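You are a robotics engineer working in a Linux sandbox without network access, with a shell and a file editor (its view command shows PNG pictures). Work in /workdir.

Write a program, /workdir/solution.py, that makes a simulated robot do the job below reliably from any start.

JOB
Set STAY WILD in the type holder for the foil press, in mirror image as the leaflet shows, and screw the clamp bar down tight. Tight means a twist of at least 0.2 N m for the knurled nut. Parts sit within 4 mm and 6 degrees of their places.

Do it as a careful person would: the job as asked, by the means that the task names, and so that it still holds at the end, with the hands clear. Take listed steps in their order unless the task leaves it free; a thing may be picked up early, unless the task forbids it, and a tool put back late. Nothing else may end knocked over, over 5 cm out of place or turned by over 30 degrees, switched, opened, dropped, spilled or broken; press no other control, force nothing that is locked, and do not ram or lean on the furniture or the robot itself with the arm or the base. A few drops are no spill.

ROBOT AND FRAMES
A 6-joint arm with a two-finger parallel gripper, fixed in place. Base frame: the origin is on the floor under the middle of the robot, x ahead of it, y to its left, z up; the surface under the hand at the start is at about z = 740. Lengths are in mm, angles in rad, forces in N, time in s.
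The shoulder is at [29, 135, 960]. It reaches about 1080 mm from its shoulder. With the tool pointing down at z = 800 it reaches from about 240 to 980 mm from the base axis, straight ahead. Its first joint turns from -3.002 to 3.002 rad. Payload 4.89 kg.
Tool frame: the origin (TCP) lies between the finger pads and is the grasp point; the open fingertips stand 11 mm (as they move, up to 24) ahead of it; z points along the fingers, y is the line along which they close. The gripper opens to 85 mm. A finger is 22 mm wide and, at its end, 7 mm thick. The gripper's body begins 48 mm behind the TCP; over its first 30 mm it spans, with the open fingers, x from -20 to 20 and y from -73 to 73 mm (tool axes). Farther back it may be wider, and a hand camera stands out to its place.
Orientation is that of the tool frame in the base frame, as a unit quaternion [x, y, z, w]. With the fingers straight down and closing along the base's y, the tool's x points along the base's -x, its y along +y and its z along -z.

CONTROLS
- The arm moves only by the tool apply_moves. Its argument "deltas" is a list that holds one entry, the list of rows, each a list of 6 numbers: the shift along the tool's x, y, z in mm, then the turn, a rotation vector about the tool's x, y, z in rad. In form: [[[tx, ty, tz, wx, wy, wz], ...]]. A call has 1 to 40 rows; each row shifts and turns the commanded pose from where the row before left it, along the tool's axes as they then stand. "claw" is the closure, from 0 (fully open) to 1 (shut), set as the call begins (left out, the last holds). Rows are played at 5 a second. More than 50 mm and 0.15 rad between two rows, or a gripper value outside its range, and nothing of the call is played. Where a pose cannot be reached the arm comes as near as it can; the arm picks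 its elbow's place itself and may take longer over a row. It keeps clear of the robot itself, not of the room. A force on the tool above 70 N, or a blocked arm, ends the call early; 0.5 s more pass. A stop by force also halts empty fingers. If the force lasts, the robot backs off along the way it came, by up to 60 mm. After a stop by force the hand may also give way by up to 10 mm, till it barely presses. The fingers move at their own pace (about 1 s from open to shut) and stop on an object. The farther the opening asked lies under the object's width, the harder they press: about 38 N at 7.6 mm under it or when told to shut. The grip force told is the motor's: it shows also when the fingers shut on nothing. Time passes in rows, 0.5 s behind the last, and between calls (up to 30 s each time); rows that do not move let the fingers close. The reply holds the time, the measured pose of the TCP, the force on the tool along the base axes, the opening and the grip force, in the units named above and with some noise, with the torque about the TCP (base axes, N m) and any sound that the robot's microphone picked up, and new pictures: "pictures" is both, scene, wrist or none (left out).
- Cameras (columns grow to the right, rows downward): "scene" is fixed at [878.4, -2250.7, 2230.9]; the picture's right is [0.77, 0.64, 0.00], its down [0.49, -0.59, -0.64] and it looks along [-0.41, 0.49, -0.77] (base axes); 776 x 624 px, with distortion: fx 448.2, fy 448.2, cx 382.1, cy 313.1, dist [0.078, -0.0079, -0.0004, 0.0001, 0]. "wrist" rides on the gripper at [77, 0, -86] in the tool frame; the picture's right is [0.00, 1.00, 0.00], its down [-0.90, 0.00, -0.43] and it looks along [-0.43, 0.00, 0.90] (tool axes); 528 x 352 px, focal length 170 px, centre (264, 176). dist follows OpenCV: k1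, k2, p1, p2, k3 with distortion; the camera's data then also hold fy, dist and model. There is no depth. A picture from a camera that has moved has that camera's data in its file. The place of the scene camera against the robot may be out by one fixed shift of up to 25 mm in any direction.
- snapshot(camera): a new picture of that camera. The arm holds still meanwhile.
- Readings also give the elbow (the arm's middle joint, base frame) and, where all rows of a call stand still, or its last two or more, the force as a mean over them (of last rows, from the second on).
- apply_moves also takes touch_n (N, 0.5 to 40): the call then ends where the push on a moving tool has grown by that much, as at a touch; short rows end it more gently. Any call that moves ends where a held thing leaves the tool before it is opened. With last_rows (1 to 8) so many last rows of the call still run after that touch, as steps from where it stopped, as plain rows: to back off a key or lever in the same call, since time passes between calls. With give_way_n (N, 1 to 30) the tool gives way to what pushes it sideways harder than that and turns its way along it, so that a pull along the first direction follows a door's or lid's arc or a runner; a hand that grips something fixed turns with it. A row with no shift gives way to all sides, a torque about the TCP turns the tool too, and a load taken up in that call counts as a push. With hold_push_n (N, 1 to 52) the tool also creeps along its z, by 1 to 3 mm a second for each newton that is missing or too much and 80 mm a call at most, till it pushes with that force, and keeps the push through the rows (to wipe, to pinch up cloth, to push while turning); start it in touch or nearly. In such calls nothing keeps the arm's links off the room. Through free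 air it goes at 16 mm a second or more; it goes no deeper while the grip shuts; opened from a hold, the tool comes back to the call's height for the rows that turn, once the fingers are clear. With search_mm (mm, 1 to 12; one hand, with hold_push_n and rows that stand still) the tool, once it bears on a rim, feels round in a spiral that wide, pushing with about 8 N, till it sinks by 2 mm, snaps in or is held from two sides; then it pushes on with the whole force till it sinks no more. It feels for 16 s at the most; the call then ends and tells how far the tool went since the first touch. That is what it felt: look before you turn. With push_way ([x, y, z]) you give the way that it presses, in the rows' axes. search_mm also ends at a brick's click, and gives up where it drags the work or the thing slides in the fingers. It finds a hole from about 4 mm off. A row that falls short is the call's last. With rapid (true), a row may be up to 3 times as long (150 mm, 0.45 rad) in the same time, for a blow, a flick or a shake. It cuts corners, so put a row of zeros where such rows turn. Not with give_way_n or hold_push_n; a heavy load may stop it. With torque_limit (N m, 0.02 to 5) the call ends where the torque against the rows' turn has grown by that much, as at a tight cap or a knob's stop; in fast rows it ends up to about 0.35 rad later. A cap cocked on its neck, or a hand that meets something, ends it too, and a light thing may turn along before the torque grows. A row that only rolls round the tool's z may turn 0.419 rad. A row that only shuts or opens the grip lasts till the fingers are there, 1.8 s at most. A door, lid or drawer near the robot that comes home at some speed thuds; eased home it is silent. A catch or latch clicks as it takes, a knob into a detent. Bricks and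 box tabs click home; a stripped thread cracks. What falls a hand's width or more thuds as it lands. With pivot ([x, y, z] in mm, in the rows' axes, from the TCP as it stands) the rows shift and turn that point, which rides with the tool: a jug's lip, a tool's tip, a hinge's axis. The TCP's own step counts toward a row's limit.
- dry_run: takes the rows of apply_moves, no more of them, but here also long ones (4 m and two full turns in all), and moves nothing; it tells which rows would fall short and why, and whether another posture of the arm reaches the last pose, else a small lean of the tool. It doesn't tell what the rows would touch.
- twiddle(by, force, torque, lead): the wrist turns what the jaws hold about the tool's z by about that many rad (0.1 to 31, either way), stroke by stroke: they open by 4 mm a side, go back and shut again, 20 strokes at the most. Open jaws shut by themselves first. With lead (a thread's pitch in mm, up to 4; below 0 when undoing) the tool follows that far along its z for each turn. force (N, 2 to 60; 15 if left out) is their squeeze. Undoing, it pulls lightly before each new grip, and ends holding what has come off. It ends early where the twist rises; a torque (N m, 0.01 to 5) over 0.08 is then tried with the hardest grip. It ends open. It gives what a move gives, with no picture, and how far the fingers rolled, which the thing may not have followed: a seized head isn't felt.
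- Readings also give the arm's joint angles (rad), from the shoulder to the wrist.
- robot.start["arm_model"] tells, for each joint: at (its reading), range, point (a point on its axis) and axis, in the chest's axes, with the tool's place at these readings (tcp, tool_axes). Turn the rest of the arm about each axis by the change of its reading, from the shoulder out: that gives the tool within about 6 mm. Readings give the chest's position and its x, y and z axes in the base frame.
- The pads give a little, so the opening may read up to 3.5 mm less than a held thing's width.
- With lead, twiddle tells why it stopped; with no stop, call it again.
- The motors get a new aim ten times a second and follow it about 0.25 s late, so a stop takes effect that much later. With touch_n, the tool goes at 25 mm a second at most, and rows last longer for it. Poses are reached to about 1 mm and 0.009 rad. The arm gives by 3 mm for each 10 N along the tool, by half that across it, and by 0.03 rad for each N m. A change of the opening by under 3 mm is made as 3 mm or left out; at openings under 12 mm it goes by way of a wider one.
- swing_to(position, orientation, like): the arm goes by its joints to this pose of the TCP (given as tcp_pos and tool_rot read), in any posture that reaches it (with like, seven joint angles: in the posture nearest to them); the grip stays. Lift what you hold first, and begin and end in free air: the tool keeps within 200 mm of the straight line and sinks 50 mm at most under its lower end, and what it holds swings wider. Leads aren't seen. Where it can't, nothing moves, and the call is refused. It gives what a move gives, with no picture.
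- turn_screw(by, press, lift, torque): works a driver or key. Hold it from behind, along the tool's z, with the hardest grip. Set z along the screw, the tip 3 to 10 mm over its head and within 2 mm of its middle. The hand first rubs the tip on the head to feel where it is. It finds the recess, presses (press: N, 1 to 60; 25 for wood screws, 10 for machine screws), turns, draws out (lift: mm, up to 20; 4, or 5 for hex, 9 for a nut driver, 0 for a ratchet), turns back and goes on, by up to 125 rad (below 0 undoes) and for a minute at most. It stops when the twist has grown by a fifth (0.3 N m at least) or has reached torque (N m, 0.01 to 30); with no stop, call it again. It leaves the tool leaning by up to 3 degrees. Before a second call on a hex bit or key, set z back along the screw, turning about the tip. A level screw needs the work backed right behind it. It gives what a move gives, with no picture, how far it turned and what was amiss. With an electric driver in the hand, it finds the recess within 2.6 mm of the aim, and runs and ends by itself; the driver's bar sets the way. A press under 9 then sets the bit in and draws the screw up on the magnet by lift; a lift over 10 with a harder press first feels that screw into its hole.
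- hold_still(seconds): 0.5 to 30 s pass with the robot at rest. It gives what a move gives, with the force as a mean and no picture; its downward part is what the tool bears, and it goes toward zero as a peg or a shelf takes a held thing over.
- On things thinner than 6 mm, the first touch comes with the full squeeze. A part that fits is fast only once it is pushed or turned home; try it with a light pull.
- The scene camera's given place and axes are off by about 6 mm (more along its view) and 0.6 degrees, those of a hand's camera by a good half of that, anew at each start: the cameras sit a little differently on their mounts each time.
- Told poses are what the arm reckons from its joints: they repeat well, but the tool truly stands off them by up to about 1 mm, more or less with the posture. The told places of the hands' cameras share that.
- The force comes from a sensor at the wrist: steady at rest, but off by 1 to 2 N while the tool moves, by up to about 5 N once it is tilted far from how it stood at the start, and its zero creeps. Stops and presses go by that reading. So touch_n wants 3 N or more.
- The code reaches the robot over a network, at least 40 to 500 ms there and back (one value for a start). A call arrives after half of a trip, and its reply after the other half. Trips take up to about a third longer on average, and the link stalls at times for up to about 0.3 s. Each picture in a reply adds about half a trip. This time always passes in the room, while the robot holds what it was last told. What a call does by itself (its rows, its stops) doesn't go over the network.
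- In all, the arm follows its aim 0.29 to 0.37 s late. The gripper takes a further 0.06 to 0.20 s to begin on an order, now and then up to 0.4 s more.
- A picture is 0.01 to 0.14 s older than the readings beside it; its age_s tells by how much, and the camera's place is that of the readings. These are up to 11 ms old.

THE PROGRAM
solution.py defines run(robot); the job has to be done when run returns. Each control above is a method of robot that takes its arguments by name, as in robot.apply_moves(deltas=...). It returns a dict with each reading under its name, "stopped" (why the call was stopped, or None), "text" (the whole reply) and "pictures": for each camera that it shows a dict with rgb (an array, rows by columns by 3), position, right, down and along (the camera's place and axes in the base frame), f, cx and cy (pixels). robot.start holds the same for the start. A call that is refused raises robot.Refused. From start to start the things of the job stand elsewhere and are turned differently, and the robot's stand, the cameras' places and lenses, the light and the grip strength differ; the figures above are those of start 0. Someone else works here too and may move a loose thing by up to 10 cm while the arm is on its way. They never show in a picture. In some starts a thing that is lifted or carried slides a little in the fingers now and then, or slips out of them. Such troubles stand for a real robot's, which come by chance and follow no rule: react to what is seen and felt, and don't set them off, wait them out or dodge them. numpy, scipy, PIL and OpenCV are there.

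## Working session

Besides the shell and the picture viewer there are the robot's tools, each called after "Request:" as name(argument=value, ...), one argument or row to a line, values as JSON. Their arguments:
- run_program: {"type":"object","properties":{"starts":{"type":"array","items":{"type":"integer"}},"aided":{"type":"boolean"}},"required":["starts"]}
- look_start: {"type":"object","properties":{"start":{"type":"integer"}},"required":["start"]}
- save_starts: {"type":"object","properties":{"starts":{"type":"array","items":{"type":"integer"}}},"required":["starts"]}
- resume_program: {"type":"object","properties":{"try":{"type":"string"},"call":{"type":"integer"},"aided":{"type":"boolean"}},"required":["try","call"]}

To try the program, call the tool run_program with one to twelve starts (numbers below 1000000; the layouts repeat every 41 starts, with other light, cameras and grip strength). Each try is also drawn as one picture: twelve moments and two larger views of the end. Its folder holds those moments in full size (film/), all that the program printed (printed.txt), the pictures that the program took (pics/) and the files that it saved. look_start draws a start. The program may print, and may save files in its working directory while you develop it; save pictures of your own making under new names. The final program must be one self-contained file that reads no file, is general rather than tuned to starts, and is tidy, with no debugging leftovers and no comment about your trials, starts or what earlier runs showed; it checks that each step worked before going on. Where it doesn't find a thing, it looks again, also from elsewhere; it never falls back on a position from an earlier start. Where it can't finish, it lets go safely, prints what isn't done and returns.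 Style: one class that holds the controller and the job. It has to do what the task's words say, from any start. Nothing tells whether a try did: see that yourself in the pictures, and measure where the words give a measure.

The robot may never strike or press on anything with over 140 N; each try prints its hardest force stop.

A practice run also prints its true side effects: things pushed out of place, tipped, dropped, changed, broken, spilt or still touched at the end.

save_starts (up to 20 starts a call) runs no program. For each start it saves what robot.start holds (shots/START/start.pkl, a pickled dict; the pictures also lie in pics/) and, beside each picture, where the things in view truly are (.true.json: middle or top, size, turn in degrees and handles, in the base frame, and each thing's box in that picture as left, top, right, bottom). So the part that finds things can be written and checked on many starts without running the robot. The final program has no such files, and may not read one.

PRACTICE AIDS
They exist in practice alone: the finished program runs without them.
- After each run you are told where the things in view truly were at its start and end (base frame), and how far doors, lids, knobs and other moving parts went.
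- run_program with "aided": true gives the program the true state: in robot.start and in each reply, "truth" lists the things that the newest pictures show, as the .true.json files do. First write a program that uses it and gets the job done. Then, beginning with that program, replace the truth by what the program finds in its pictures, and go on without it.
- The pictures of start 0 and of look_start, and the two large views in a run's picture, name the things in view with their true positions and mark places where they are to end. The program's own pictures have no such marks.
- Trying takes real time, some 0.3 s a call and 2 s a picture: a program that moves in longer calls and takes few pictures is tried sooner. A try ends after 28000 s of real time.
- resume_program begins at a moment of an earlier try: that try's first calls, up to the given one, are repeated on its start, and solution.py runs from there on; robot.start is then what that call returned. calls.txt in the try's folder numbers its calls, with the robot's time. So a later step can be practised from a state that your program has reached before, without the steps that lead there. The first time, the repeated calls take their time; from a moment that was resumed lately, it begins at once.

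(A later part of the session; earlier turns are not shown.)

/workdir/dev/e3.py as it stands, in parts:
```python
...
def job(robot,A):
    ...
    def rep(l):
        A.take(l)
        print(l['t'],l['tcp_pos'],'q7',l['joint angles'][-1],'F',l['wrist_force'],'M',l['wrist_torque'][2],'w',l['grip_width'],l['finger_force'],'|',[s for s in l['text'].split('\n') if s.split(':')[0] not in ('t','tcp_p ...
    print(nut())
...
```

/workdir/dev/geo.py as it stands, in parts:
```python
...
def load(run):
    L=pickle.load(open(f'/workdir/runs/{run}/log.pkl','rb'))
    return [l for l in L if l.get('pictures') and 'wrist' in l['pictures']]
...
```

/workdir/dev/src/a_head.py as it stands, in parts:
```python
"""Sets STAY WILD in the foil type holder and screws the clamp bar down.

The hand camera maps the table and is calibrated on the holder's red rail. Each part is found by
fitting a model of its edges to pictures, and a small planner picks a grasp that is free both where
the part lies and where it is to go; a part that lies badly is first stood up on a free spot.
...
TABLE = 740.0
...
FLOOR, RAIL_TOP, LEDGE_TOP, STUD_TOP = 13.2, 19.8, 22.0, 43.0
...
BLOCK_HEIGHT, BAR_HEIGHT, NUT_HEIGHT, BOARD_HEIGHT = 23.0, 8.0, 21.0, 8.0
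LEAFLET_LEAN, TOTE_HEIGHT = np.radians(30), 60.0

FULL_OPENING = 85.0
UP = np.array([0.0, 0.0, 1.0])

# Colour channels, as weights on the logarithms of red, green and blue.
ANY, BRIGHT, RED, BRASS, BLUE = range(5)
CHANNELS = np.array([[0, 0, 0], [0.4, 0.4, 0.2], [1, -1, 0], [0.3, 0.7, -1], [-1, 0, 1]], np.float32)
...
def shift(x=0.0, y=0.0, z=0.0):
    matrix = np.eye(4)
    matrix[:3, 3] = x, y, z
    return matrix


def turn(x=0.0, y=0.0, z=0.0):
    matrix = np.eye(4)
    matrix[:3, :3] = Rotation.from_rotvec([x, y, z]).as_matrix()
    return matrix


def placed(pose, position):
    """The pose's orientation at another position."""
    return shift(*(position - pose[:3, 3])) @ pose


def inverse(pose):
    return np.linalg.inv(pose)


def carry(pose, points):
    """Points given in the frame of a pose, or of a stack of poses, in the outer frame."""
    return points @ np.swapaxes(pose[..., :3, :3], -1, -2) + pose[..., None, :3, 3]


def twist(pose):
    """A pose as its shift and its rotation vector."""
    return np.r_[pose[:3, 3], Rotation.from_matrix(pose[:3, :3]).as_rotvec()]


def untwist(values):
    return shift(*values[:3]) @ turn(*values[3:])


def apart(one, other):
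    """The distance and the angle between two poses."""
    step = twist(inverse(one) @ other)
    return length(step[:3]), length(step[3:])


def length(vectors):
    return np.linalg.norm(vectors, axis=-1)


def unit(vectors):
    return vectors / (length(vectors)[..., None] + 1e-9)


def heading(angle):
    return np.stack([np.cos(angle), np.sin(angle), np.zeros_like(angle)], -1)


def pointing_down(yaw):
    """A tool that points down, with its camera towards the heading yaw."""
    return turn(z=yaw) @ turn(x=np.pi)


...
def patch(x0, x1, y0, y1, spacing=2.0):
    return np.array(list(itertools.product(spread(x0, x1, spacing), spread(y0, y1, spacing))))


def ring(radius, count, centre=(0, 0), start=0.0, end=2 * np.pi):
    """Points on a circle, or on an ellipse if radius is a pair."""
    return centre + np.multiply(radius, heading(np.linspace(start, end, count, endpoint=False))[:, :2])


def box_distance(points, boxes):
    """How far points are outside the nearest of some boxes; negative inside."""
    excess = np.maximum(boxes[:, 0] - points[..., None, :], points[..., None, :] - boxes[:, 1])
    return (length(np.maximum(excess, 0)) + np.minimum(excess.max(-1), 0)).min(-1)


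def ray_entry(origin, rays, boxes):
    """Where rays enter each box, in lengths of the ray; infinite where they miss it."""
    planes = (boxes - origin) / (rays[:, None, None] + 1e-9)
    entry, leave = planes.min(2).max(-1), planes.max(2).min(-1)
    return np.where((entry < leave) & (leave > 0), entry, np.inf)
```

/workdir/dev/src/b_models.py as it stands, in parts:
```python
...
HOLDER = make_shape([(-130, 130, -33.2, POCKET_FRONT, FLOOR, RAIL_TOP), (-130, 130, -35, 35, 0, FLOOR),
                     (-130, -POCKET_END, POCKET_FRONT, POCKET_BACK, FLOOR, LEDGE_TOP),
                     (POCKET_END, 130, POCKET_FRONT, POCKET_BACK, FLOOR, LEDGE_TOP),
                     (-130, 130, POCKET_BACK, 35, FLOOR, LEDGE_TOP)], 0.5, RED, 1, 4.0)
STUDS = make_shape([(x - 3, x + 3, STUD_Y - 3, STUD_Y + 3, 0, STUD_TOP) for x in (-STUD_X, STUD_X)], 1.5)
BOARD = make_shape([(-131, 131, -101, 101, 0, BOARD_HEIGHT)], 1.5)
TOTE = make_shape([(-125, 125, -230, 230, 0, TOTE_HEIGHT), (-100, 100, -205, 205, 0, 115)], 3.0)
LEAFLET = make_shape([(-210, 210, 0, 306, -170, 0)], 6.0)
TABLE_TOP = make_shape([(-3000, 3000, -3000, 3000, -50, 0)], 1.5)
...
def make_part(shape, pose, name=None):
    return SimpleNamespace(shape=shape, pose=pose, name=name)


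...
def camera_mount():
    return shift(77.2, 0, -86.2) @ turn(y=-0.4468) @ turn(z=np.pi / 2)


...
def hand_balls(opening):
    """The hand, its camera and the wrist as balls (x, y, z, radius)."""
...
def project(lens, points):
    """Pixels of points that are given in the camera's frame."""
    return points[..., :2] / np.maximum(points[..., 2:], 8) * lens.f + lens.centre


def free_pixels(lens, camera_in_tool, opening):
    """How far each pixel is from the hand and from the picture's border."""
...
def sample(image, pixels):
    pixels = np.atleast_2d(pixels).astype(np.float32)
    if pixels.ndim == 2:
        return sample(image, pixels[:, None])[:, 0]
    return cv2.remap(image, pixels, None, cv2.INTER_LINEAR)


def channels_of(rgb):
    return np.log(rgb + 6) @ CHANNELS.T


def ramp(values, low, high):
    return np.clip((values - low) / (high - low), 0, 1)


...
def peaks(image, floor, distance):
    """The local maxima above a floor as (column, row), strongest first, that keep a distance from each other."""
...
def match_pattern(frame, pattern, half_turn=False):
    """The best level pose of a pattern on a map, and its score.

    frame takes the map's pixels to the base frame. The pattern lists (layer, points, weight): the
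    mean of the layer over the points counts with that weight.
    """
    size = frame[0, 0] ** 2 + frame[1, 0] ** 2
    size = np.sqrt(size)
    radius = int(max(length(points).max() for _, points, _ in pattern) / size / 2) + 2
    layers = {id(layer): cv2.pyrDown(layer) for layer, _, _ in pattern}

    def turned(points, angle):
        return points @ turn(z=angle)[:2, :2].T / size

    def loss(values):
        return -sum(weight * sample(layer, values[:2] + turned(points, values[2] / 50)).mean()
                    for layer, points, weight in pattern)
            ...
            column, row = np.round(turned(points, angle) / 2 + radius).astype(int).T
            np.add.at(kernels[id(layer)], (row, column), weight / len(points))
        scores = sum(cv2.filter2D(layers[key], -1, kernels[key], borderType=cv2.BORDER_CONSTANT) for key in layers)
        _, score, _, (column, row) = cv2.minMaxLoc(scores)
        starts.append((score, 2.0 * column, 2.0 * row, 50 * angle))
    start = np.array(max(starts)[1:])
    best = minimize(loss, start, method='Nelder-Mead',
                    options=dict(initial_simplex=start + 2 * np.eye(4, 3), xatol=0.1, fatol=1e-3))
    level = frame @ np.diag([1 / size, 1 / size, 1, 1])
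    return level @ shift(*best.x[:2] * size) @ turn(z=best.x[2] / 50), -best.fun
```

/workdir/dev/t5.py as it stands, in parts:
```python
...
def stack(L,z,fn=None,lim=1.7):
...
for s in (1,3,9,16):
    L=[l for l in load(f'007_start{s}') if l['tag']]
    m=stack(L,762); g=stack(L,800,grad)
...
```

View /workdir/dev/m.png

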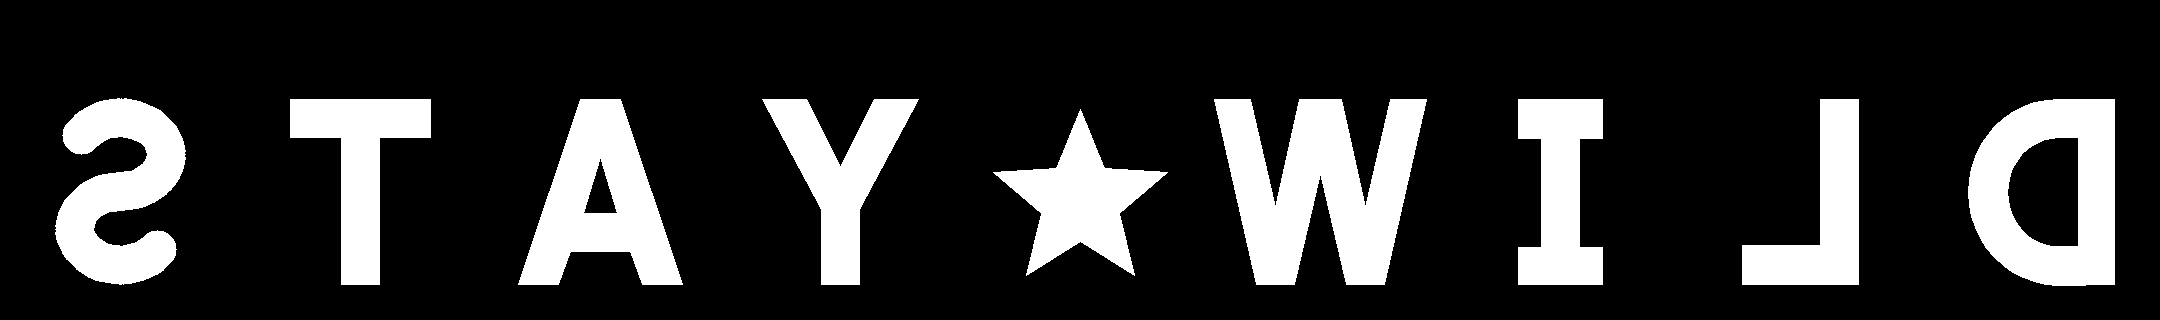

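```bash
cd /workdir/dev/src && python - <<'EOF'
s=open('b_models.py').read()
s=s.replace("""    size = frame[0, 0] ** 2 + frame[1, 0] ** 2
    size = np.sqrt(size)
    radius = int(max(length(points).max() for _, points, _ in pattern) / size / 2) + 2""","""    radius = int(max(length(points).max() for _, points, _ in pattern) / MAP_PIXEL / 2) + 2""")
s=s.replace("points @ turn(z=angle)[:2, :2].T / size","points @ turn(z=angle)[:2, :2].T / MAP_PIXEL")
s=s.replace("""    level = frame @ np.diag([1 / size, 1 / size, 1, 1])
    return level @ shift(*best.x[:2] * size) @ turn(z=best.x[2] / 50), -best.fun""","""    return frame @ shift(*best.x[:2] * MAP_PIXEL) @ turn(z=best.x[2] / 50), -best.fun""")
s=s.replace("frame takes the map's pixels to the base frame.","frame is the pose of the map's first pixel.")
open('b_models.py','w').write(s)
s=open('a_head.py').read()
s=s.replace("FULL_OPENING = 85.0\n","FULL_OPENING = 85.0\nMAP_PIXEL, MAP_SIZE = 2.0, (760, 480)\n")
s=s.replace("# Colour channels,","""# How far a fit may move a thing: along its x, y, z and about them.
LOOSE = np.array([20, 20, 20, 0.5, 0.5, 0.5])
LEVEL = np.array([20, 20, 0.01, 1e-4, 1e-4, 0.5])

# Colour channels,""")
open('a_head.py','w').write(s)
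EOF
cat > c_core.py <<'EOF'
class TypeSetter:
    """The controller and the job."""

    def __init__(self, robot):
        self.robot = robot
        self.shoulder = np.add(robot.start['chest position'], robot.start['arm_model']['point'][0])
        self.mount_error = np.eye(4)
        self.white = np.zeros(len(CHANNELS))
        self.furniture = [make_part(TABLE_TOP, shift(z=TABLE), 'table')]
        self.holder = None
        self.parts = []
        self.held = None
        self.read(robot.start)
        self.lens = self.picture_of(robot.start).lens

    # ------------------------------------------------------------ moving

    def read(self, reply):
        self.reply = reply
        self.tool = shift(*reply['tcp_pos']) @ turn(*Rotation.from_quat(reply['tool_rot']).as_rotvec())
        self.opening = reply['grip_width']

    def posture(self, tool):
        """For poses of the tool: the first joint's angle, the reach that is left, and the last joint's angle."""
        across, along = tool[..., :3, 0], tool[..., :3, 2]
        wrist = tool[..., :3, 3] - 242 * along - self.shoulder
        swing = np.arctan2(wrist[..., 1], wrist[..., 0]) - np.arcsin(134 / np.maximum(length(wrist[..., :2]), 134))
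        link = unit(np.cross(along, heading(swing + np.pi / 2)))
        forearm_end = wrist - 100 * link
        slack = 817 - np.hypot((forearm_end * heading(swing)).sum(-1), forearm_end[..., 2])
        roll = np.arctan2((np.cross(across, link) * along).sum(-1), -(link * across).sum(-1))
        return swing, slack, roll

    def reachable(self, tool, spare=4.0):
        _, slack, roll = self.posture(tool)
        return (slack > spare) & (np.abs(roll) < 2.95)

    def bearing(self, point):
        return np.arctan2(point[1] - self.shoulder[1], point[0] - self.shoulder[0])

    def line(self, start, end, step):
        """Poses on a straight way, which rolls the hand the way round that its last joint allows."""
        (swing, _, roll), (end_swing, _, end_roll) = self.posture(start), self.posture(end)
        spin = end_roll - roll - (end_swing - swing)
        lean = twist(end @ inverse(start @ turn(z=spin)))[3:]
        way = end[:3, 3] - start[:3, 3]
        count = int(np.ceil(max(length(way) / step, (abs(spin) + length(lean)) / 0.14, 1e-3)))
        return [placed(turn(*lean * share) @ start @ turn(z=spin * share), start[:3, 3] + share * way)
                for share in np.arange(1, count + 1) / count]

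    def move(self, *stops, step=45.0, opening=None, look=False, **options):
        """Moves through some poses and eases into the last. Returns a picture from there if asked to look."""
        poses = [self.tool]
        for stop in stops:
            poses += self.line(poses[-1], stop, step)
        rows = [twist(inverse(a) @ b) for a, b in zip(poses, poses[1:])]
        if rows and (length(rows[-1][:3]) > 6 or length(rows[-1][3:]) > 0.03):
            poses[-1:-1] = [poses[-2] @ untwist(rows[-1] * share) for share in (0.6, 0.87, 0.97)]
            rows = [twist(inverse(a) @ b) for a, b in zip(poses, poses[1:])]
        rows = [row.tolist() for row in rows] + [[0.0] * 6] * (look or not rows)
        if opening is not None:
            options['claw'] = float(np.clip(1 - opening / FULL_OPENING, 0, 1))
        for first in range(0, len(rows), 40):
            pictures = 'wrist' if look and first + 40 >= len(rows) else 'none'
            self.read(self.robot.apply_moves(deltas=[rows[first:first + 40]], pictures=pictures, **options))
            if self.reply['stopped']:
                break
        return self.picture() if look else None

    def feel(self, target, step=4.0, force=4.0, **options):
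        """Moves slowly to a pose, and tells whether something was touched on the way."""
        self.move(target, step=step, touch_n=force, **options)
        return bool(self.reply['stopped'])

    # ------------------------------------------------------------ keeping clear

    def obstacles(self, *but):
        fixtures = [self.holder, make_part(STUDS, self.holder.pose, 'studs')] if self.holder else []
        return [part for part in self.furniture + fixtures + self.parts if not any(part is other for other in but)]

    def clearance(self, balls, obstacles, enough=20.0):
        """The least gap between balls (x, y, z, radius) and obstacles, beyond the obstacles' margins."""
        gap = enough
        for part in obstacles:
            centres, boxes = carry(inverse(part.pose), balls[:, :3]), part.shape.boxes
            bounds = np.array([[boxes[:, 0].min(0), boxes[:, 1].max(0)]])
            near = box_distance(centres, bounds) - balls[:, 3] - part.shape.margin < gap
            if near.any():
                gap = min(gap, (box_distance(centres[near], boxes) - balls[near, 3]).min() - part.shape.margin)
        return gap

    def swept(self, tools, opening, load=None):
        """The hand at some poses, with what it carries, as balls in the base frame."""
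        balls = hand_balls(round(opening))
        if load:
            balls = np.vstack([balls, np.c_[carry(load.pose, load.shape.points), np.zeros(len(load.shape.points))]])
        centres = carry(np.array(tools), balls[:, :3]).reshape(-1, 3)
        return np.c_[centres, np.tile(balls[:, 3], len(tools))]

    def route(self, target, opening):
        """Stops on the way to a pose that keep the hand and its load clear of everything known."""
        def aside(tool, height, pull):
            inwards = -pull * heading(self.bearing(tool[:3, 3]))
            return shift(*inwards + max(0, height - tool[2, 3]) * UP) @ tool

        def gap(tools):
            return self.clearance(self.swept(tools, opening, self.held), obstacles)

        obstacles = self.obstacles()
        wanted = min(8, gap([self.tool]) - 1, gap([target]) - 1)
        low, top = sorted((self.tool[2, 3], target[2, 3]))
        best = None
        for rise, pull in sorted(itertools.product((low - top, 0, 25, 60, 110, 170), (0, 40, 100, 180)),
                                 key=lambda way: max(way[0], -1) + 0.5 * way[1]):
            stops = [aside(self.tool, top + rise, pull), aside(target, top + rise, pull), target]
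            stops = [stop for stop in stops[:2] if min(apart(stop, end)[0] for end in (self.tool, target)) > 1] + [target]
            tools = [tool for start, end in zip([self.tool] + stops, stops) for tool in self.line(start, end, 12)]
            merit = min(gap(tools) - wanted, self.posture(np.array(tools))[1].min())
            if best is None or merit > best[0]:
                best = merit, stops
            if merit >= 0:
                break
        return best[1]

    def travel(self, target, opening=None, look=False):
        """Goes to a pose in free air by a clear route."""
        widest = max(self.opening, opening or 0)
        if opening is not None and self.clearance(self.swept([self.tool], widest), self.obstacles()) < 0:
            self.move(shift(z=40) @ self.tool)
        return self.move(*self.route(target, widest), opening=opening, look=look)

    # ------------------------------------------------------------ seeing

    def picture_of(self, reply):
        shot = reply['pictures']['wrist']
        lens = SimpleNamespace(f=shot['f'], centre=np.array([shot['cx'], shot['cy']]) - 0.5, size=shot['rgb'].shape[:2])
        axes = Rotation.from_matrix(np.stack([shot['right'], shot['down'], shot['along']], 1))
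        camera = shift(*shot['position']) @ turn(*axes.as_rotvec())
        free = free_pixels(lens, camera_mount() @ self.mount_error, self.opening)
        return SimpleNamespace(rgb=shot['rgb'].astype(np.float32), lens=lens, camera=camera, free=free, tool=self.tool)

    def picture(self):
        if 'wrist' not in (self.reply.get('pictures') or {}):
            self.read(self.robot.apply_moves(deltas=[[[0.0] * 6]], pictures='wrist'))
        return self.picture_of(self.reply)

    def camera(self, picture):
        return picture.camera @ self.mount_error

    def colours(self, rgb):
        """The colour channels along the first axis, with the table's grey as zero."""
        return np.moveaxis(channels_of(rgb) - self.white, -1, 0).astype(np.float32)

    def unhidden(self, eye, points, covers):
        """Which points no part hides from the eye."""
        seen = np.ones(len(points), bool)
        for part in covers:
            local = carry(inverse(part.pose), np.vstack([eye, points]))
            seen &= ray_entry(local[0], local[1:] - local[0], part.shape.boxes + [[0.15], [-0.15]]).min(1) > 1
        return seen

    def measure_edges(self, picture, part, reach, covers, creases):
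        """Seeks a part's edges in a picture, up to reach pixels from where its pose puts them."""
        shape, camera = part.shape, self.camera(picture)
        view = inverse(camera) @ part.pose
        eye = inverse(view)[:3, 3]
        points = carry(view, shape.points)
        pixels = project(picture.lens, points)
        marked = shape.rises.any(1)
        index = np.flatnonzero((points[:, 2] > 20) & (sample(picture.free, pixels) > 3 + reach / 2)
                               & (~marked | (unit(eye - shape.points)[:, 2] > 0.25)))
        index = index[self.unhidden(camera[:3, 3], carry(part.pose, shape.points[index]), [part, *covers])]
        points, pixels, marked = points[index], pixels[index], marked[index]
        along = unit(project(picture.lens, points + 0.1 * shape.tangents[index] @ view[:3, :3].T) - pixels)
        normals = along[:, ::-1] * (1, -1)

        def coloured(at):
            rays = np.c_[(at - picture.lens.centre) / picture.lens.f, np.ones(len(at))] @ view[:3, :3]
            entry = ray_entry(eye, rays, shape.boxes)
            return 1.0 * (np.isfinite(entry.min(1)) & (entry.argmin(1) < shape.coloured))

        rises = project(picture.lens, points + 0.1 * shape.rises[index] @ view[:3, :3].T) - pixels
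        sides = np.where(marked, np.sign((rises * normals).sum(1)),
                         coloured(pixels + 0.3 * normals) - coloured(pixels - 0.3 * normals))
        sides *= shape.channels[index] != ANY
        use = (sides != 0) | marked | creases
        if not use.any():
            return None
        index, points, pixels, along, normals, sides, marked = (
            values[use] for values in (index, points, pixels, along, normals, sides, marked))

        offsets = np.arange(-reach - 1.5, reach + 1.6, 0.5)
        probes = pixels[:, None] + offsets[:, None] * normals[:, None]
        profiles = sum(sample(picture.rgb, probes + side * along[:, None]) for side in (-0.6, 0.6)) / 2
        contrast = length(profiles[:, 4:] - profiles[:, :-4]) / (profiles.mean((1, 2)) + 20)[:, None]
        levels = (np.log(profiles + 6) * CHANNELS[shape.channels[index], None]).sum(-1) * sides[:, None]
        signed = np.sqrt(contrast * np.maximum(levels[:, 4:] - levels[:, :-4], 0))
        response = np.where(sides[:, None] != 0, signed, 0.6 * contrast)
        before, here, after = response[:, :-2], response[:, 1:-1], response[:, 2:]
        offsets = offsets[3:-3]
        crests = here * (here >= before) * (here > after)
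        best = np.arange(len(index)), (crests * np.exp(-0.7 * (offsets / reach) ** 2)).argmax(1)
        bend = np.minimum(before[best] - 2 * here[best] + after[best], -1e-6)
        slopes = np.c_[normals, -(normals * points[:, :2]).sum(1) / points[:, 2]] * picture.lens.f / points[:, 2:]
        turned = slopes @ view[:3, :3]
        return SimpleNamespace(
            misses=offsets[best[1]] + np.clip(0.25 * (before[best] - after[best]) / bend, -0.25, 0.25),
            weights=ramp(crests[best], 0.05, 0.25), marked=marked, crease=(sides == 0) & ~marked,
            slopes=np.c_[turned, np.cross(shape.points[index], turned), -slopes, -np.cross(points, slopes)])

    def fit(self, part, pictures, give, reaches=(4, 2.5, 1.5, 1.5), covers=(), creases=False, calibrate=False):
        """The part with its pose fitted to pictures, and with the share of its edges that they bear out.

        give says how far each degree of freedom may stray. To calibrate, the camera's mount is fitted too.
        """
        fitted = make_part(part.shape, part.pose, part.name)
        fitted.support = fitted.mark_support = fitted.crease_support = fitted.count = 0
        mount_give = np.repeat([5, 0.01], 3) if calibrate else np.full(6, 1e-6)
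        stiffness = np.r_[give, mount_give] ** -2.0
        for reach in reaches:
            found = [self.measure_edges(picture, fitted, reach, covers, creases) for picture in pictures]
            found = [edges for edges in found if edges]
            if not found:
                break
            misses, weights, marked, crease, slopes = (np.concatenate([getattr(edges, key) for edges in found])
                                                       for key in ('misses', 'weights', 'marked', 'crease', 'slopes'))
            strayed = np.r_[twist(inverse(part.pose) @ fitted.pose), twist(self.mount_error) * calibrate]
            step = np.zeros(12)
            for _ in range(3):
                trust = weights * np.where(crease, 0.3, 1) / (1 + (3 * (misses - slopes @ step) / reach) ** 2)
                step = np.linalg.solve(slopes.T * trust @ slopes + np.diag(stiffness),
                                       slopes.T @ (trust * misses) - stiffness * strayed)
            fitted.pose = fitted.pose @ untwist(step[:6])
            if calibrate:
                self.mount_error = self.mount_error @ untwist(step[6:])
            agree = weights * np.exp(-((misses - slopes @ step) / 0.9) ** 2)
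            fitted.count = (~crease).sum()
            fitted.support, fitted.mark_support, fitted.crease_support = (
                agree[some].sum() / (some.sum() + 3) for some in (~crease, marked, crease))
        return fitted

EOF
cat > d_survey.py <<'EOF'
    # ------------------------------------------------------------ mapping the table

    def overlook(self, bearing, radius, height):
        """A picture of the table, taken at a bearing and a radius from the arm's first joint."""
        camera = pointing_down(bearing + np.pi) @ turn(y=-0.25) @ camera_mount()
        position = self.shoulder * (1, 1, 0) + radius * heading(bearing) + (TABLE + height) * UP
        return self.travel(placed(camera, position) @ inverse(camera_mount()), FULL_OPENING, look=True)

    def map_frame(self, bearing):
        return shift(*self.shoulder[:2], TABLE) @ turn(z=bearing) @ shift(300, -MAP_SIZE[0] * MAP_PIXEL / 2)

    def top_view(self, pictures, frame, height, slant=1.7, prepare=None):
        """The median of pictures that are laid flat onto a level some height above the table."""
        rows, columns = np.indices(MAP_SIZE) * MAP_PIXEL
        grid = carry(frame, np.dstack([columns, rows, np.full(MAP_SIZE, height)])).astype(np.float32)
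        layers = []
        for picture in pictures:
            camera = self.camera(picture).astype(np.float32)
            rays = grid - camera[:3, 3]
            points = rays @ camera[:3, :3]
            pixels = project(picture.lens, points)
            layer = sample(picture.rgb, pixels)
            layer = prepare(layer) if prepare else layer
            layer[(sample(picture.free, pixels) < 7) | (length(rays[..., :2]) > -slant * rays[..., 2])] = np.nan
            layers.append(layer)
        layers = np.sort(layers, 0)
        middle = np.maximum(np.isfinite(layers).sum(0, keepdims=True) - 1, 0) // 2
        return np.nan_to_num(np.take_along_axis(layers, middle, 0)[0])

    def match_rail(self, pictures, bearing):
        frame = self.map_frame(bearing)
        red = ramp(self.colours(self.top_view(pictures, frame, RAIL_TOP, slant=2.5))[RED], 0.35, 0.7)
        flanks = np.vstack([patch(-130, 130, 11, 21), patch(-130, 130, -21, -11)])
        ends = np.vstack([patch(138, 165, -5, 5), patch(-165, -138, -5, 5)])
        return match_pattern(frame, [(red, patch(-128, 128, -3, 3), 1), (red, flanks, -1), (red, ends, -0.5)], True)

    def find_rail(self):
        """Looks round until the holder's red rail lies ahead, and returns the rail's pose."""
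        first = self.bearing(self.tool[:3, 3])
        for offset in (0, 0.6, -0.6, 1.2, -1.2, 1.8, -1.8):
            bearing = np.clip(first + offset, -2.4, 2.4)
            for _ in range(3):
                rail, score = self.match_rail([self.overlook(bearing, 540, 420)], bearing)
                if score < 0.4:
                    break
                if score > 0.75 and abs(self.bearing(rail[:3, 3]) - bearing) < 0.3:
                    return rail
                bearing = self.bearing(rail[:3, 3])
        raise RuntimeError('the type holder was not found')

    def fit_holder(self, rail, pictures, calibrate):
        """Fits the holder to its rail, on that side of the rail where its other edges show."""
        offset = shift(y=-HOLDER.boxes[0, :, 1].mean())
        sides = [make_part(HOLDER, rail @ turn(z=yaw) @ offset, 'holder') for yaw in (0, np.pi)]
        sides = [self.fit(side, pictures, LEVEL, (9, 6, 4, 2.5, 1.5), calibrate=calibrate) for side in sides]
        sides = [self.fit(side, pictures, LEVEL / 1000, (1.5,), creases=True) for side in sides]
        holder = max(sides, key=lambda side: side.crease_support)
        return self.fit(holder, pictures, LEVEL, (2, 1.5, 1.5), calibrate=calibrate)

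    def find_holder(self):
        """Finds the holder, and calibrates the hand camera by looking at it with the hand turned all ways."""
        for _ in range(3):
            rail = self.find_rail()
            bearing = self.bearing(rail[:3, 3])
            pictures = [self.picture()]
            for k, roll in enumerate(np.radians((-155, -100, -40, 40, 100, 155))):
                position = rail[:3, 3] - 40 * heading(bearing) + (95, 150)[k % 2] * UP
                pictures.append(self.travel(placed(pointing_down(bearing + np.pi + roll), position), look=True))
            holder = self.fit_holder(rail, pictures, calibrate=True)
            if holder.support > 0.6:
                self.holder = holder
                return
            self.mount_error = np.eye(4)
        raise RuntimeError('the type holder could not be measured')

    def match_furniture(self, pictures, frame):
        """The boards, the leaflet and the tote, as far as they show."""
        low, middle, high = (self.colours(self.top_view(pictures, frame, z)) for z in (BOARD_HEIGHT, 26, 58))
        found = []
        wood = ramp(low[BRASS], 0.12, 0.24) + ramp(low[BLUE], 0.3, 0.5)
        around = np.array([point for point in patch(-144, 144, -114, 114, 3) if (np.abs(point) > (132, 102)).any()])
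        within = np.array([point for point in patch(-128, 128, -98, 98, 3) if (np.abs(point) > (116, 86)).any()])
        for _ in range(2):
            pose, score = match_pattern(frame, [(wood, within, 1), (wood, around, -1)], True)
            if score > 0.55:
                found.append(make_part(BOARD, pose, 'board'))
                corners = carry(inverse(frame) @ pose, np.array([(-1, -1, 0), (1, -1, 0), (1, 1, 0), (-1, 1, 0)]) * (125, 95, 0))
                cv2.fillConvexPoly(wood, np.round(corners[:, :2] / MAP_PIXEL).astype(np.int32), 0)

        def stripe(start, end, half):
            return np.vstack([np.linspace(start, end, 60) + (0, side) for side in (-half, 0, half)]) * (1, np.sin(LEAFLET_LEAN))

        red, blue = ramp(middle[RED], 0.3, 0.7), ramp(high[BLUE], 0.3, 0.7)
        pose, score = match_pattern(frame, [
            (red, stripe((8, 30.5), (192, 30.5), 3), 0.3), (red, stripe((-184, 53), (-28, 26), 3), 0.2),
            (blue, stripe((9, 65.5), (192, 65.5), 7), 0.3), (blue, stripe((-176, 80), (-26, 55), 6), 0.2),
            (red, patch(-20, 2, 8, 22), -0.1), (red, patch(198, 220, 8, 22), -0.1)])
        if score > 0.45:
            found.append(make_part(LEAFLET, pose @ turn(x=np.pi / 2 - LEAFLET_LEAN), 'leaflet'))
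        self.note('leaflet', score)

        edges = ramp(self.top_view(pictures, frame, TOTE_HEIGHT, 2.2, edge_strength)[..., 0], 0.01, 0.06)
        cloth = ramp(np.maximum(high[BRASS] - 0.45, -high[RED] - 0.08), 0, 0.15)

        def rim(grow):
            sides = [patch(x, x + 0.1, -200, 200) for x in (-122 - grow, 122 + grow)]
            return np.vstack(sides + [patch(-95, 95, y, y + 0.1) for y in (-227 - grow, 227 + grow)])

        pose, score = match_pattern(frame, [(edges, rim(0), 1), (edges, rim(7), -0.5), (edges, rim(-7), -0.5),
                                            (cloth, patch(-100, 100, -200, 200, 5), 0.7), (cloth, rim(12), -0.7)], True)
        self.note('tote', score)
        if score > 0.3:
            found.append(make_part(TOTE, pose, 'tote'))
        return found

    def note(self, *words):
        pass

EOF
cd .. && cat > off.py <<'EOF'
import sys,glob,pickle,time,numpy as np,cv2
from types import SimpleNamespace
src=''.join(open(f).read() for f in sorted(glob.glob('/workdir/dev/src/[a-y]_*.py')))
open('/workdir/dev/main.py','w').write(src)
from main import *
np.set_printoptions(precision=2,suppress=True,linewidth=200)
def logs(run): return pickle.load(open(glob.glob(f'/workdir/runs/{run}/log.pkl')[0],'rb'))
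def make(L):
    J=TypeSetter(SimpleNamespace(start=L[0])); J.note=lambda *a:print('  ',*a); return J
def pic(J,l): J.read(l); return J.picture_of(l)
def truth(L):
    T={}
    for l in L:
        for t in l.get('truth') or []: T.setdefault(t['name']+(str(t['centre'][:2]) if 'nut' in t['name'] else ''),t)
    return T
def yaw(T): return np.degrees(np.arctan2(T[1,0],T[0,0]))
EOF
cat > t6.py <<'EOF'
from off import *
for s in (1,3,6,9,11,16):
    L=logs(f'007_start{s}'); J=make(L); T=truth(L); P=[pic(J,l) for l in L if l['tag']]
    h=T['type holder']; b=J.bearing(h['centre']); t0=time.time()
    print('== start',s,[round(J.match_rail([P[k]],J.bearing(P[k].tool[:3,3]))[1],2) for k in (0,1,2,4)])
    rail,sc=J.match_rail([P[2]],b); H=J.fit_holder(rail,P,True); print(' holder',H.pose[:2,3]-h['centre'][:2],round(yaw(H.pose)-h['yaw'],1),round(H.support,2),twist(J.mount_error)*[1,1,1,100,100,100],time.time()-t0)
    fr=J.map_frame(b); m=J.top_view(P,fr,0); q=carry(inverse(fr)@H.pose,np.c_[np.vstack([patch(-130,130,45,70),patch(-130,130,-70,-45)]),np.zeros(3120)])[:,:2]/2
    J.white=np.median(channels_of(sample(m,q)),0); t0=time.time()
    for f in J.match_furniture(P,fr):
        c=f.pose[:2,3]
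        if f.name=='leaflet': c=c+98*unit(f.pose[:2,1])
        t=min([t for n,t in T.items() if f.name in n],key=lambda t:length(t['centre'][:2]-c),default=None)
        print(' ',f.name,(carry(turn(z=-np.radians(t['yaw'])),np.r_[c-t['centre'][:2],0][None])[0,:2],round(yaw(f.pose)-t['yaw'],1)) if t else c)
    print(time.time()-t0)
EOF
python t6.py 2>&1 | tail -70
```

```text
== start 1 [np.float64(0.83), np.float64(1.0), np.float64(1.0), np.float64(0.66)]
 holder [-0.6   2.13] 0.5 0.83 [ 3.17  2.06 -2.11  0.19  0.23 -0.75] 1.730494737625122
   leaflet 0.6679646372795105
   tote 0.777287483215332
  board (array([-3.39, -0.71]), np.float64(180.1))
  board (array([-0.86,  0.23]), np.float64(180.6))
  leaflet (array([-1.2 ,  5.34]), np.float64(-1.1))
  tote (array([-3.1 , -1.64]), np.float64(180.1))
3.065711498260498
== start 3 [np.float64(0.66), np.float64(1.0), np.float64(1.0), np.float64(1.0)]
 holder [-0.5   1.26] -0.5 0.81 [ 1.21  2.76  0.62  0.18 -0.31  0.09] 1.7527740001678467
   leaflet 0.6482614874839783
   tote 0.6859662532806396
  board (array([-0.94, -1.1 ]), np.float64(180.3))
  board (array([-0.64, -0.98]), np.float64(180.0))
  leaflet (array([2.04, 3.55]), np.float64(-0.9))
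  tote (array([-3.09,  4.07]), np.float64(180.8))
3.1650290489196777
== start 6 [np.float64(1.0), np.float64(1.0), np.float64(0.99), np.float64(0.57)]
 holder [2.44 1.55] 0.3 0.84 [-3.12  4.84 -4.35 -0.24  0.32 -0.02] 1.7723853588104248
   leaflet 0.6351214647293091
   tote 0.6596753001213074
  board (array([1.63, 2.03]), np.float64(179.9))
  board (array([-0.28,  1.82]), np.float64(180.0))
  leaflet (array([1.8 , 6.47]), np.float64(-1.0))
  tote (array([-1.61,  2.57]), np.float64(180.7))
3.179586172103882
== start 9 [np.float64(0.69), np.float64(1.0), np.float64(0.99), np.float64(0.73)]
 holder [ 4.13 -0.68] 0.1 0.87 [ 1.06  4.5  -7.32  0.38 -0.3   0.24] 1.8748042583465576
   leaflet 0.5954012870788574
   tote 0.9361644387245178
  board (array([ 3.43, -0.99]), np.float64(179.6))
  board (array([3.67, 1.23]), np.float64(179.6))
  leaflet (array([5.78, 4.22]), np.float64(-1.9))
  tote (array([2.07, 5.01]), np.float64(179.7))
3.2328872680664062
== start 11 [np.float64(0.7), np.float64(1.0), np.float64(1.0), np.float64(0.58)]
 holder [ 2.9  -1.63] -0.6 0.79 [-6.01 -0.62  0.16  0.4  -0.47  0.28] 1.611358642578125
   leaflet 0.7512701153755188
   tote 0.8471676111221313
  board (array([ 3.56, -2.44]), np.float64(179.0))
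  board (array([3.82, 1.8 ]), np.float64(179.7))
  leaflet (array([3.72, 2.45]), np.float64(-1.9))
  tote (array([2.19, 2.95]), np.float64(180.2))
3.3013417720794678
== start 16 [np.float64(0.53), np.float64(1.0), np.float64(1.0), np.float64(0.67)]
 holder [-0.07  3.41] 0.6 0.89 [ 1.23  5.85  6.82  0.47  1.35 -0.5 ] 1.6797411441802979
   leaflet 0.6563180685043335
   tote 0.8746495246887207
  board (array([-3.72,  1.04]), np.float64(180.5))
  board (array([-2.48,  0.51]), np.float64(179.9))
  leaflet (array([-3.67,  5.37]), np.float64(-0.8))
  tote (array([-3.91,  3.47]), np.float64(180.5))
3.1994521617889404
```

```bash
cd /workdir/dev/src && cat > e_spots.py <<'EOF'
    def on_open_table(self, point):
        """Whether a point is within reach and not on the leaflet or in the tote."""
        tall = [part for part in self.furniture if part.shape is TOTE or part.shape is LEAFLET]
        return (330 < length(point[:2] - self.shoulder[:2]) < 1100
                and self.clearance(np.array([[*point[:2], TABLE + 15, 0]]), tall) > 0)

    def ground(self, point):
        """The height of the table or board under a point."""
        boards = [part for part in self.furniture if part.shape is BOARD]
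        return TABLE + BOARD_HEIGHT * (self.clearance(np.array([[*point[:2], TABLE + 4, 0]]), boards) < -2)

    def spots(self, frame, score, floor):
        """The places on the open table where a map peaks."""
        points = [carry(frame, np.r_[peak * MAP_PIXEL, 0][None])[0] for peak in peaks(score, floor, 13)]
        return [np.r_[point[:2], self.ground(point)] for point in points if self.on_open_table(point)]

    def survey(self):
        """Maps the table from a fan of views, and notes where blocks, nuts and the bar seem to lie."""
        bearing = self.bearing(self.holder.pose[:3, 3])
        side = np.copysign(1, self.bearing(self.tool[:3, 3]) - bearing)
        pictures = [self.overlook(bearing + side * offset, 540, 420) for offset in np.linspace(0.9, -0.9, 6)]
        pictures += [self.overlook(bearing + side * offset, 660, 280) for offset in np.linspace(-0.72, 0.72, 7)]
        return self.digest(pictures)

    def digest(self, pictures):
        frame = self.map_frame(self.bearing(self.holder.pose[:3, 3]))
        top = self.top_view(pictures, frame, 22)
        beside = np.vstack([patch(-130, 130, 45, 70), patch(-130, 130, -70, -45)])
        beside = carry(inverse(frame) @ self.holder.pose, np.c_[beside, np.zeros(len(beside))])
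        self.white = np.median(channels_of(sample(top, beside[:, :2] / MAP_PIXEL)), 0)
        self.furniture[1:] = self.match_furniture(pictures, frame)
        colours = self.colours(top)

        blocks = self.spots(frame, cv2.GaussianBlur(ramp(colours[BRASS], 0.5, 0.75), (0, 0), 3.5), 0.3)

        blue = ramp(colours[BLUE], 0.35, 0.7)
        flanks = np.vstack([patch(-126, 126, 17, 27), patch(-126, 126, -27, -17)])
        ends = np.vstack([patch(130, 145, -12, 12), patch(-145, -130, -12, 12)])
        bar, score = match_pattern(frame, [(blue, patch(-124, 124, -10, 10), 1), (blue, flanks, -1), (blue, ends, -0.5)], True)
        self.note('bar', score)

        neutral = 1 - ramp(np.abs(colours[[RED, BRASS, BLUE]]).max(0), 0.12, 0.3)
        wood = ramp(colours[BRASS], 0.12, 0.24)
        radii = length(np.moveaxis(np.indices((23, 23)) - 11, 0, -1)) * MAP_PIXEL

        def mean(layer, inner, outer):
            kernel = ((radii >= inner) & (radii < outer)).astype(np.float32)
            return cv2.filter2D(layer, -1, kernel / kernel.sum())

        edges = ramp(self.top_view(pictures, frame, 25, prepare=edge_strength)[..., 0], 0.005, 0.04)
        hole = ramp(mean(colours[BRIGHT], 6, 10) - mean(colours[BRIGHT], 0, 3), 0, 0.25)
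        nuts = mean(neutral, 0, 10) * (mean(wood, 15, 21) + 0.5 * hole + 0.5 * mean(edges, 0, 14))
        nuts = [(point, sample(nuts, carry(inverse(frame), point[None])[:, :2] / MAP_PIXEL)[0]) for point in self.spots(frame, nuts, 0.3)]
        return blocks, bar, nuts, pictures

    # ------------------------------------------------------------ close looks

    def shows(self, picture, point):
        """Whether a picture shows a point and its surroundings closely, and from above."""
        camera = self.camera(picture)
        ray = camera[:3, 3] - point
        pixel = project(picture.lens, carry(inverse(camera), point[None]))
        return (length(ray) < 215 and ray[2] > 0.72 * length(ray) and sample(picture.free, pixel)[0] > 26
                and self.unhidden(camera[:3, 3], point[None], self.furniture)[0])

    def look_closely(self, point, pictures, count=3):
        """Pictures of a point from different sides: those of the list that show it, and new ones, which join the list."""
        bearing = self.bearing(point)
        lens_free = free_pixels(self.lens, camera_mount(), FULL_OPENING)
        cameras = []
        for roll, lean, height in itertools.product((0, 0.9, -0.9, 1.8, -1.8, 2.7, -2.7), (0, 0.25, 0.5), (140, 175)):
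            camera = turn(z=bearing) @ turn(y=-lean) @ pointing_down(np.pi + roll) @ camera_mount()
            cameras += [placed(camera, point + (*offset, height))
                        for offset in np.vstack([ring(radius, 8, start=bearing, end=bearing + 2 * np.pi) for radius in (35, 75)])]
        views = [SimpleNamespace(camera=camera @ inverse(self.mount_error), lens=self.lens, free=lens_free,
                                 tool=camera @ inverse(camera_mount())) for camera in cameras]
        views = [view for view in views if self.reachable(view.tool, 12) and self.shows(view, point)]

        def direction(view):
            return unit(view.camera[:3, 3] - point)

        def novelty(view, others):
            return min([length(direction(view) - direction(other)) for other in others] + [0.65])

        good = []
        for picture in reversed(pictures):
            if self.shows(picture, point) and novelty(picture, good) > 0.3:
                good.append(picture)
        obstacles = self.obstacles()
        while len(good) < count and views:
            def cost(view):
                distance, angle = apart(self.tool, view.tool)
                return distance / 400 + angle / 2 + length(view.camera[:3, 3] - point) / 100 - 5 * novelty(view, good)

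            views.sort(key=cost)
            while views and self.clearance(self.swept([views[0].tool], FULL_OPENING), obstacles) < 6:
                views.pop(0)
            if views:
                pictures.append(self.travel(views.pop(0).tool, FULL_OPENING, look=True))
                good.append(pictures[-1])
        return good[:count + 1]

EOF
cd .. && cat > t6.py <<'EOF'
from off import *
for s in (1,3,6,9,11,16):
    L=logs(f'007_start{s}'); J=make(L); T=truth(L); P=[pic(J,l) for l in L if l['tag']]
    h=T['type holder']; b=J.bearing(h['centre']); t0=time.time(); J.note=lambda *a:None
    rail,sc=J.match_rail([P[2]],b); J.holder=J.fit_holder(rail,P,True)
    blocks,bar,nuts,_=J.digest(P)
    B=np.array([t['centre'][:2] for n,t in T.items() if 'block' in n]); N=np.array([t['centre'][:2] for n,t in T.items() if 'nut' in n])
    print(s,len(blocks),[round(length(B-p[:2]).min()) for p in blocks],'bar',bar[:2,3]-T['clamp bar']['centre'][:2],'nuts',[(round(length(N-p[:2]).min()),round(float(v),2)) for p,v in nuts[:6]],time.time()-t0)
EOF
python t6.py
cat > tail.py <<'EOF'


# ---- development logger
import pickle, time, traceback
class Recorder:
    def __init__(s, robot):
        s._r = robot; s.Refused = robot.Refused; s.log = []; s.start = s._keep('start', {}, robot.start)
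    def _keep(s, name, args, reply):
        l = {k: v for k, v in reply.items()}; l['call'] = name; l['args'] = args
        if l.get('pictures'): l['pictures'] = {k: v for k, v in l['pictures'].items() if k == 'wrist'}
        s.log.append(l); return {k: v for k, v in reply.items() if k != 'truth'}
    def __getattr__(s, name):
        return lambda **a: s._keep(name, a, getattr(s._r, name)(**a))
def run(robot):
    np.set_printoptions(precision=2, suppress=True, linewidth=220, legacy='1.25')
    rec = Recorder(robot); out = open('out.txt', 'w')
    def note(self, *w):
        print('%4d %6.1f' % (len(rec.log) - 1, rec.log[-1]['t']), *[round(float(x), 2) if isinstance(x, (float, np.floating)) else x for x in w], file=out, flush=True)
    TypeSetter.note = note
    J = TypeSetter(rec); t0 = time.process_time()
    try: dev(J)
    except Exception: traceback.print_exc(file=out); print('CRASH', traceback.format_exc()[-300:])
    finally:
        J.note('cpu', time.process_time() - t0); pickle.dump(rec.log, open('log.pkl', 'wb'))
EOF
cat > d1.py <<'EOF'
def dev(J):
    J.find_holder(); J.note('holder', J.holder.pose[:3,3], J.holder.support, twist(J.mount_error)*[1,1,1,100,100,100])
    blocks, bar, nuts, _ = J.survey()
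    spots = blocks + [p for p, v in nuts[:2]]
    J.parts = [make_part(LUMP, shift(*p)) for p in spots]
    spots.sort(key=lambda p: abs(J.bearing(p) - J.bearing(J.tool[:3,3])))
    pics = []
    for p in spots:
        n = len(pics); g = J.look_closely(p + 12*UP, pics); J.note('spot', p, len(g), len(pics) - n)
EOF
cat > build.sh <<'EOF'
#!/bin/bash
cd /workdir/dev; cat src/[a-y]_*.py > main.py; cat main.py tail.py $1 > ../solution.py; python -m py_compile ../solution.py
EOF
chmod +x build.sh; ./build.sh d1.py
```

```text
1 9 [7, 6, 6, 2, 8, 5, 9, 14, 4] bar [0.16 3.2 ] nuts [(7, 1.9), (7, 1.73), (288, 1.16), (790, 1.11), (387, 1.05), (1013, 1.03)] 5.903328895568848
3 9 [8, 4, 9, 17, 8, 10, 4, 8, 1] bar [-0.12  1.09] nuts [(5, 1.89), (2, 1.77), (592, 0.97), (244, 0.97), (285, 0.94), (393, 0.9)] 5.625060319900513
6 9 [3, 4, 8, 5, 4, 5, 11, 4, 14] bar [2.98 1.06] nuts [(7, 1.85), (7, 1.5), (707, 1.27), (678, 1.13), (264, 1.06), (453, 1.05)] 5.832653045654297
9 9 [5, 11, 9, 9, 2, 10, 12, 10, 13] bar [ 1.22 -2.56] nuts [(8, 1.91), (10, 1.73), (300, 1.11), (426, 1.05), (519, 1.03), (291, 0.95)] 6.148693323135376
11 9 [10, 8, 13, 5, 2, 9, 4, 5, 20] bar [ 0.9  -2.87] nuts [(4, 1.92), (4, 1.88), (326, 1.16), (183, 1.12), (699, 1.09), (595, 1.07)] 5.7472875118255615
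16 10 [3, 3, 7, 9, 7, 5, 12, 3, 4, 362] bar [1.58 3.94] nuts [(6, 1.87), (3, 1.65), (598, 1.1), (460, 1.02), (648, 1.0), (631, 0.97)] 5.860198020935059
```

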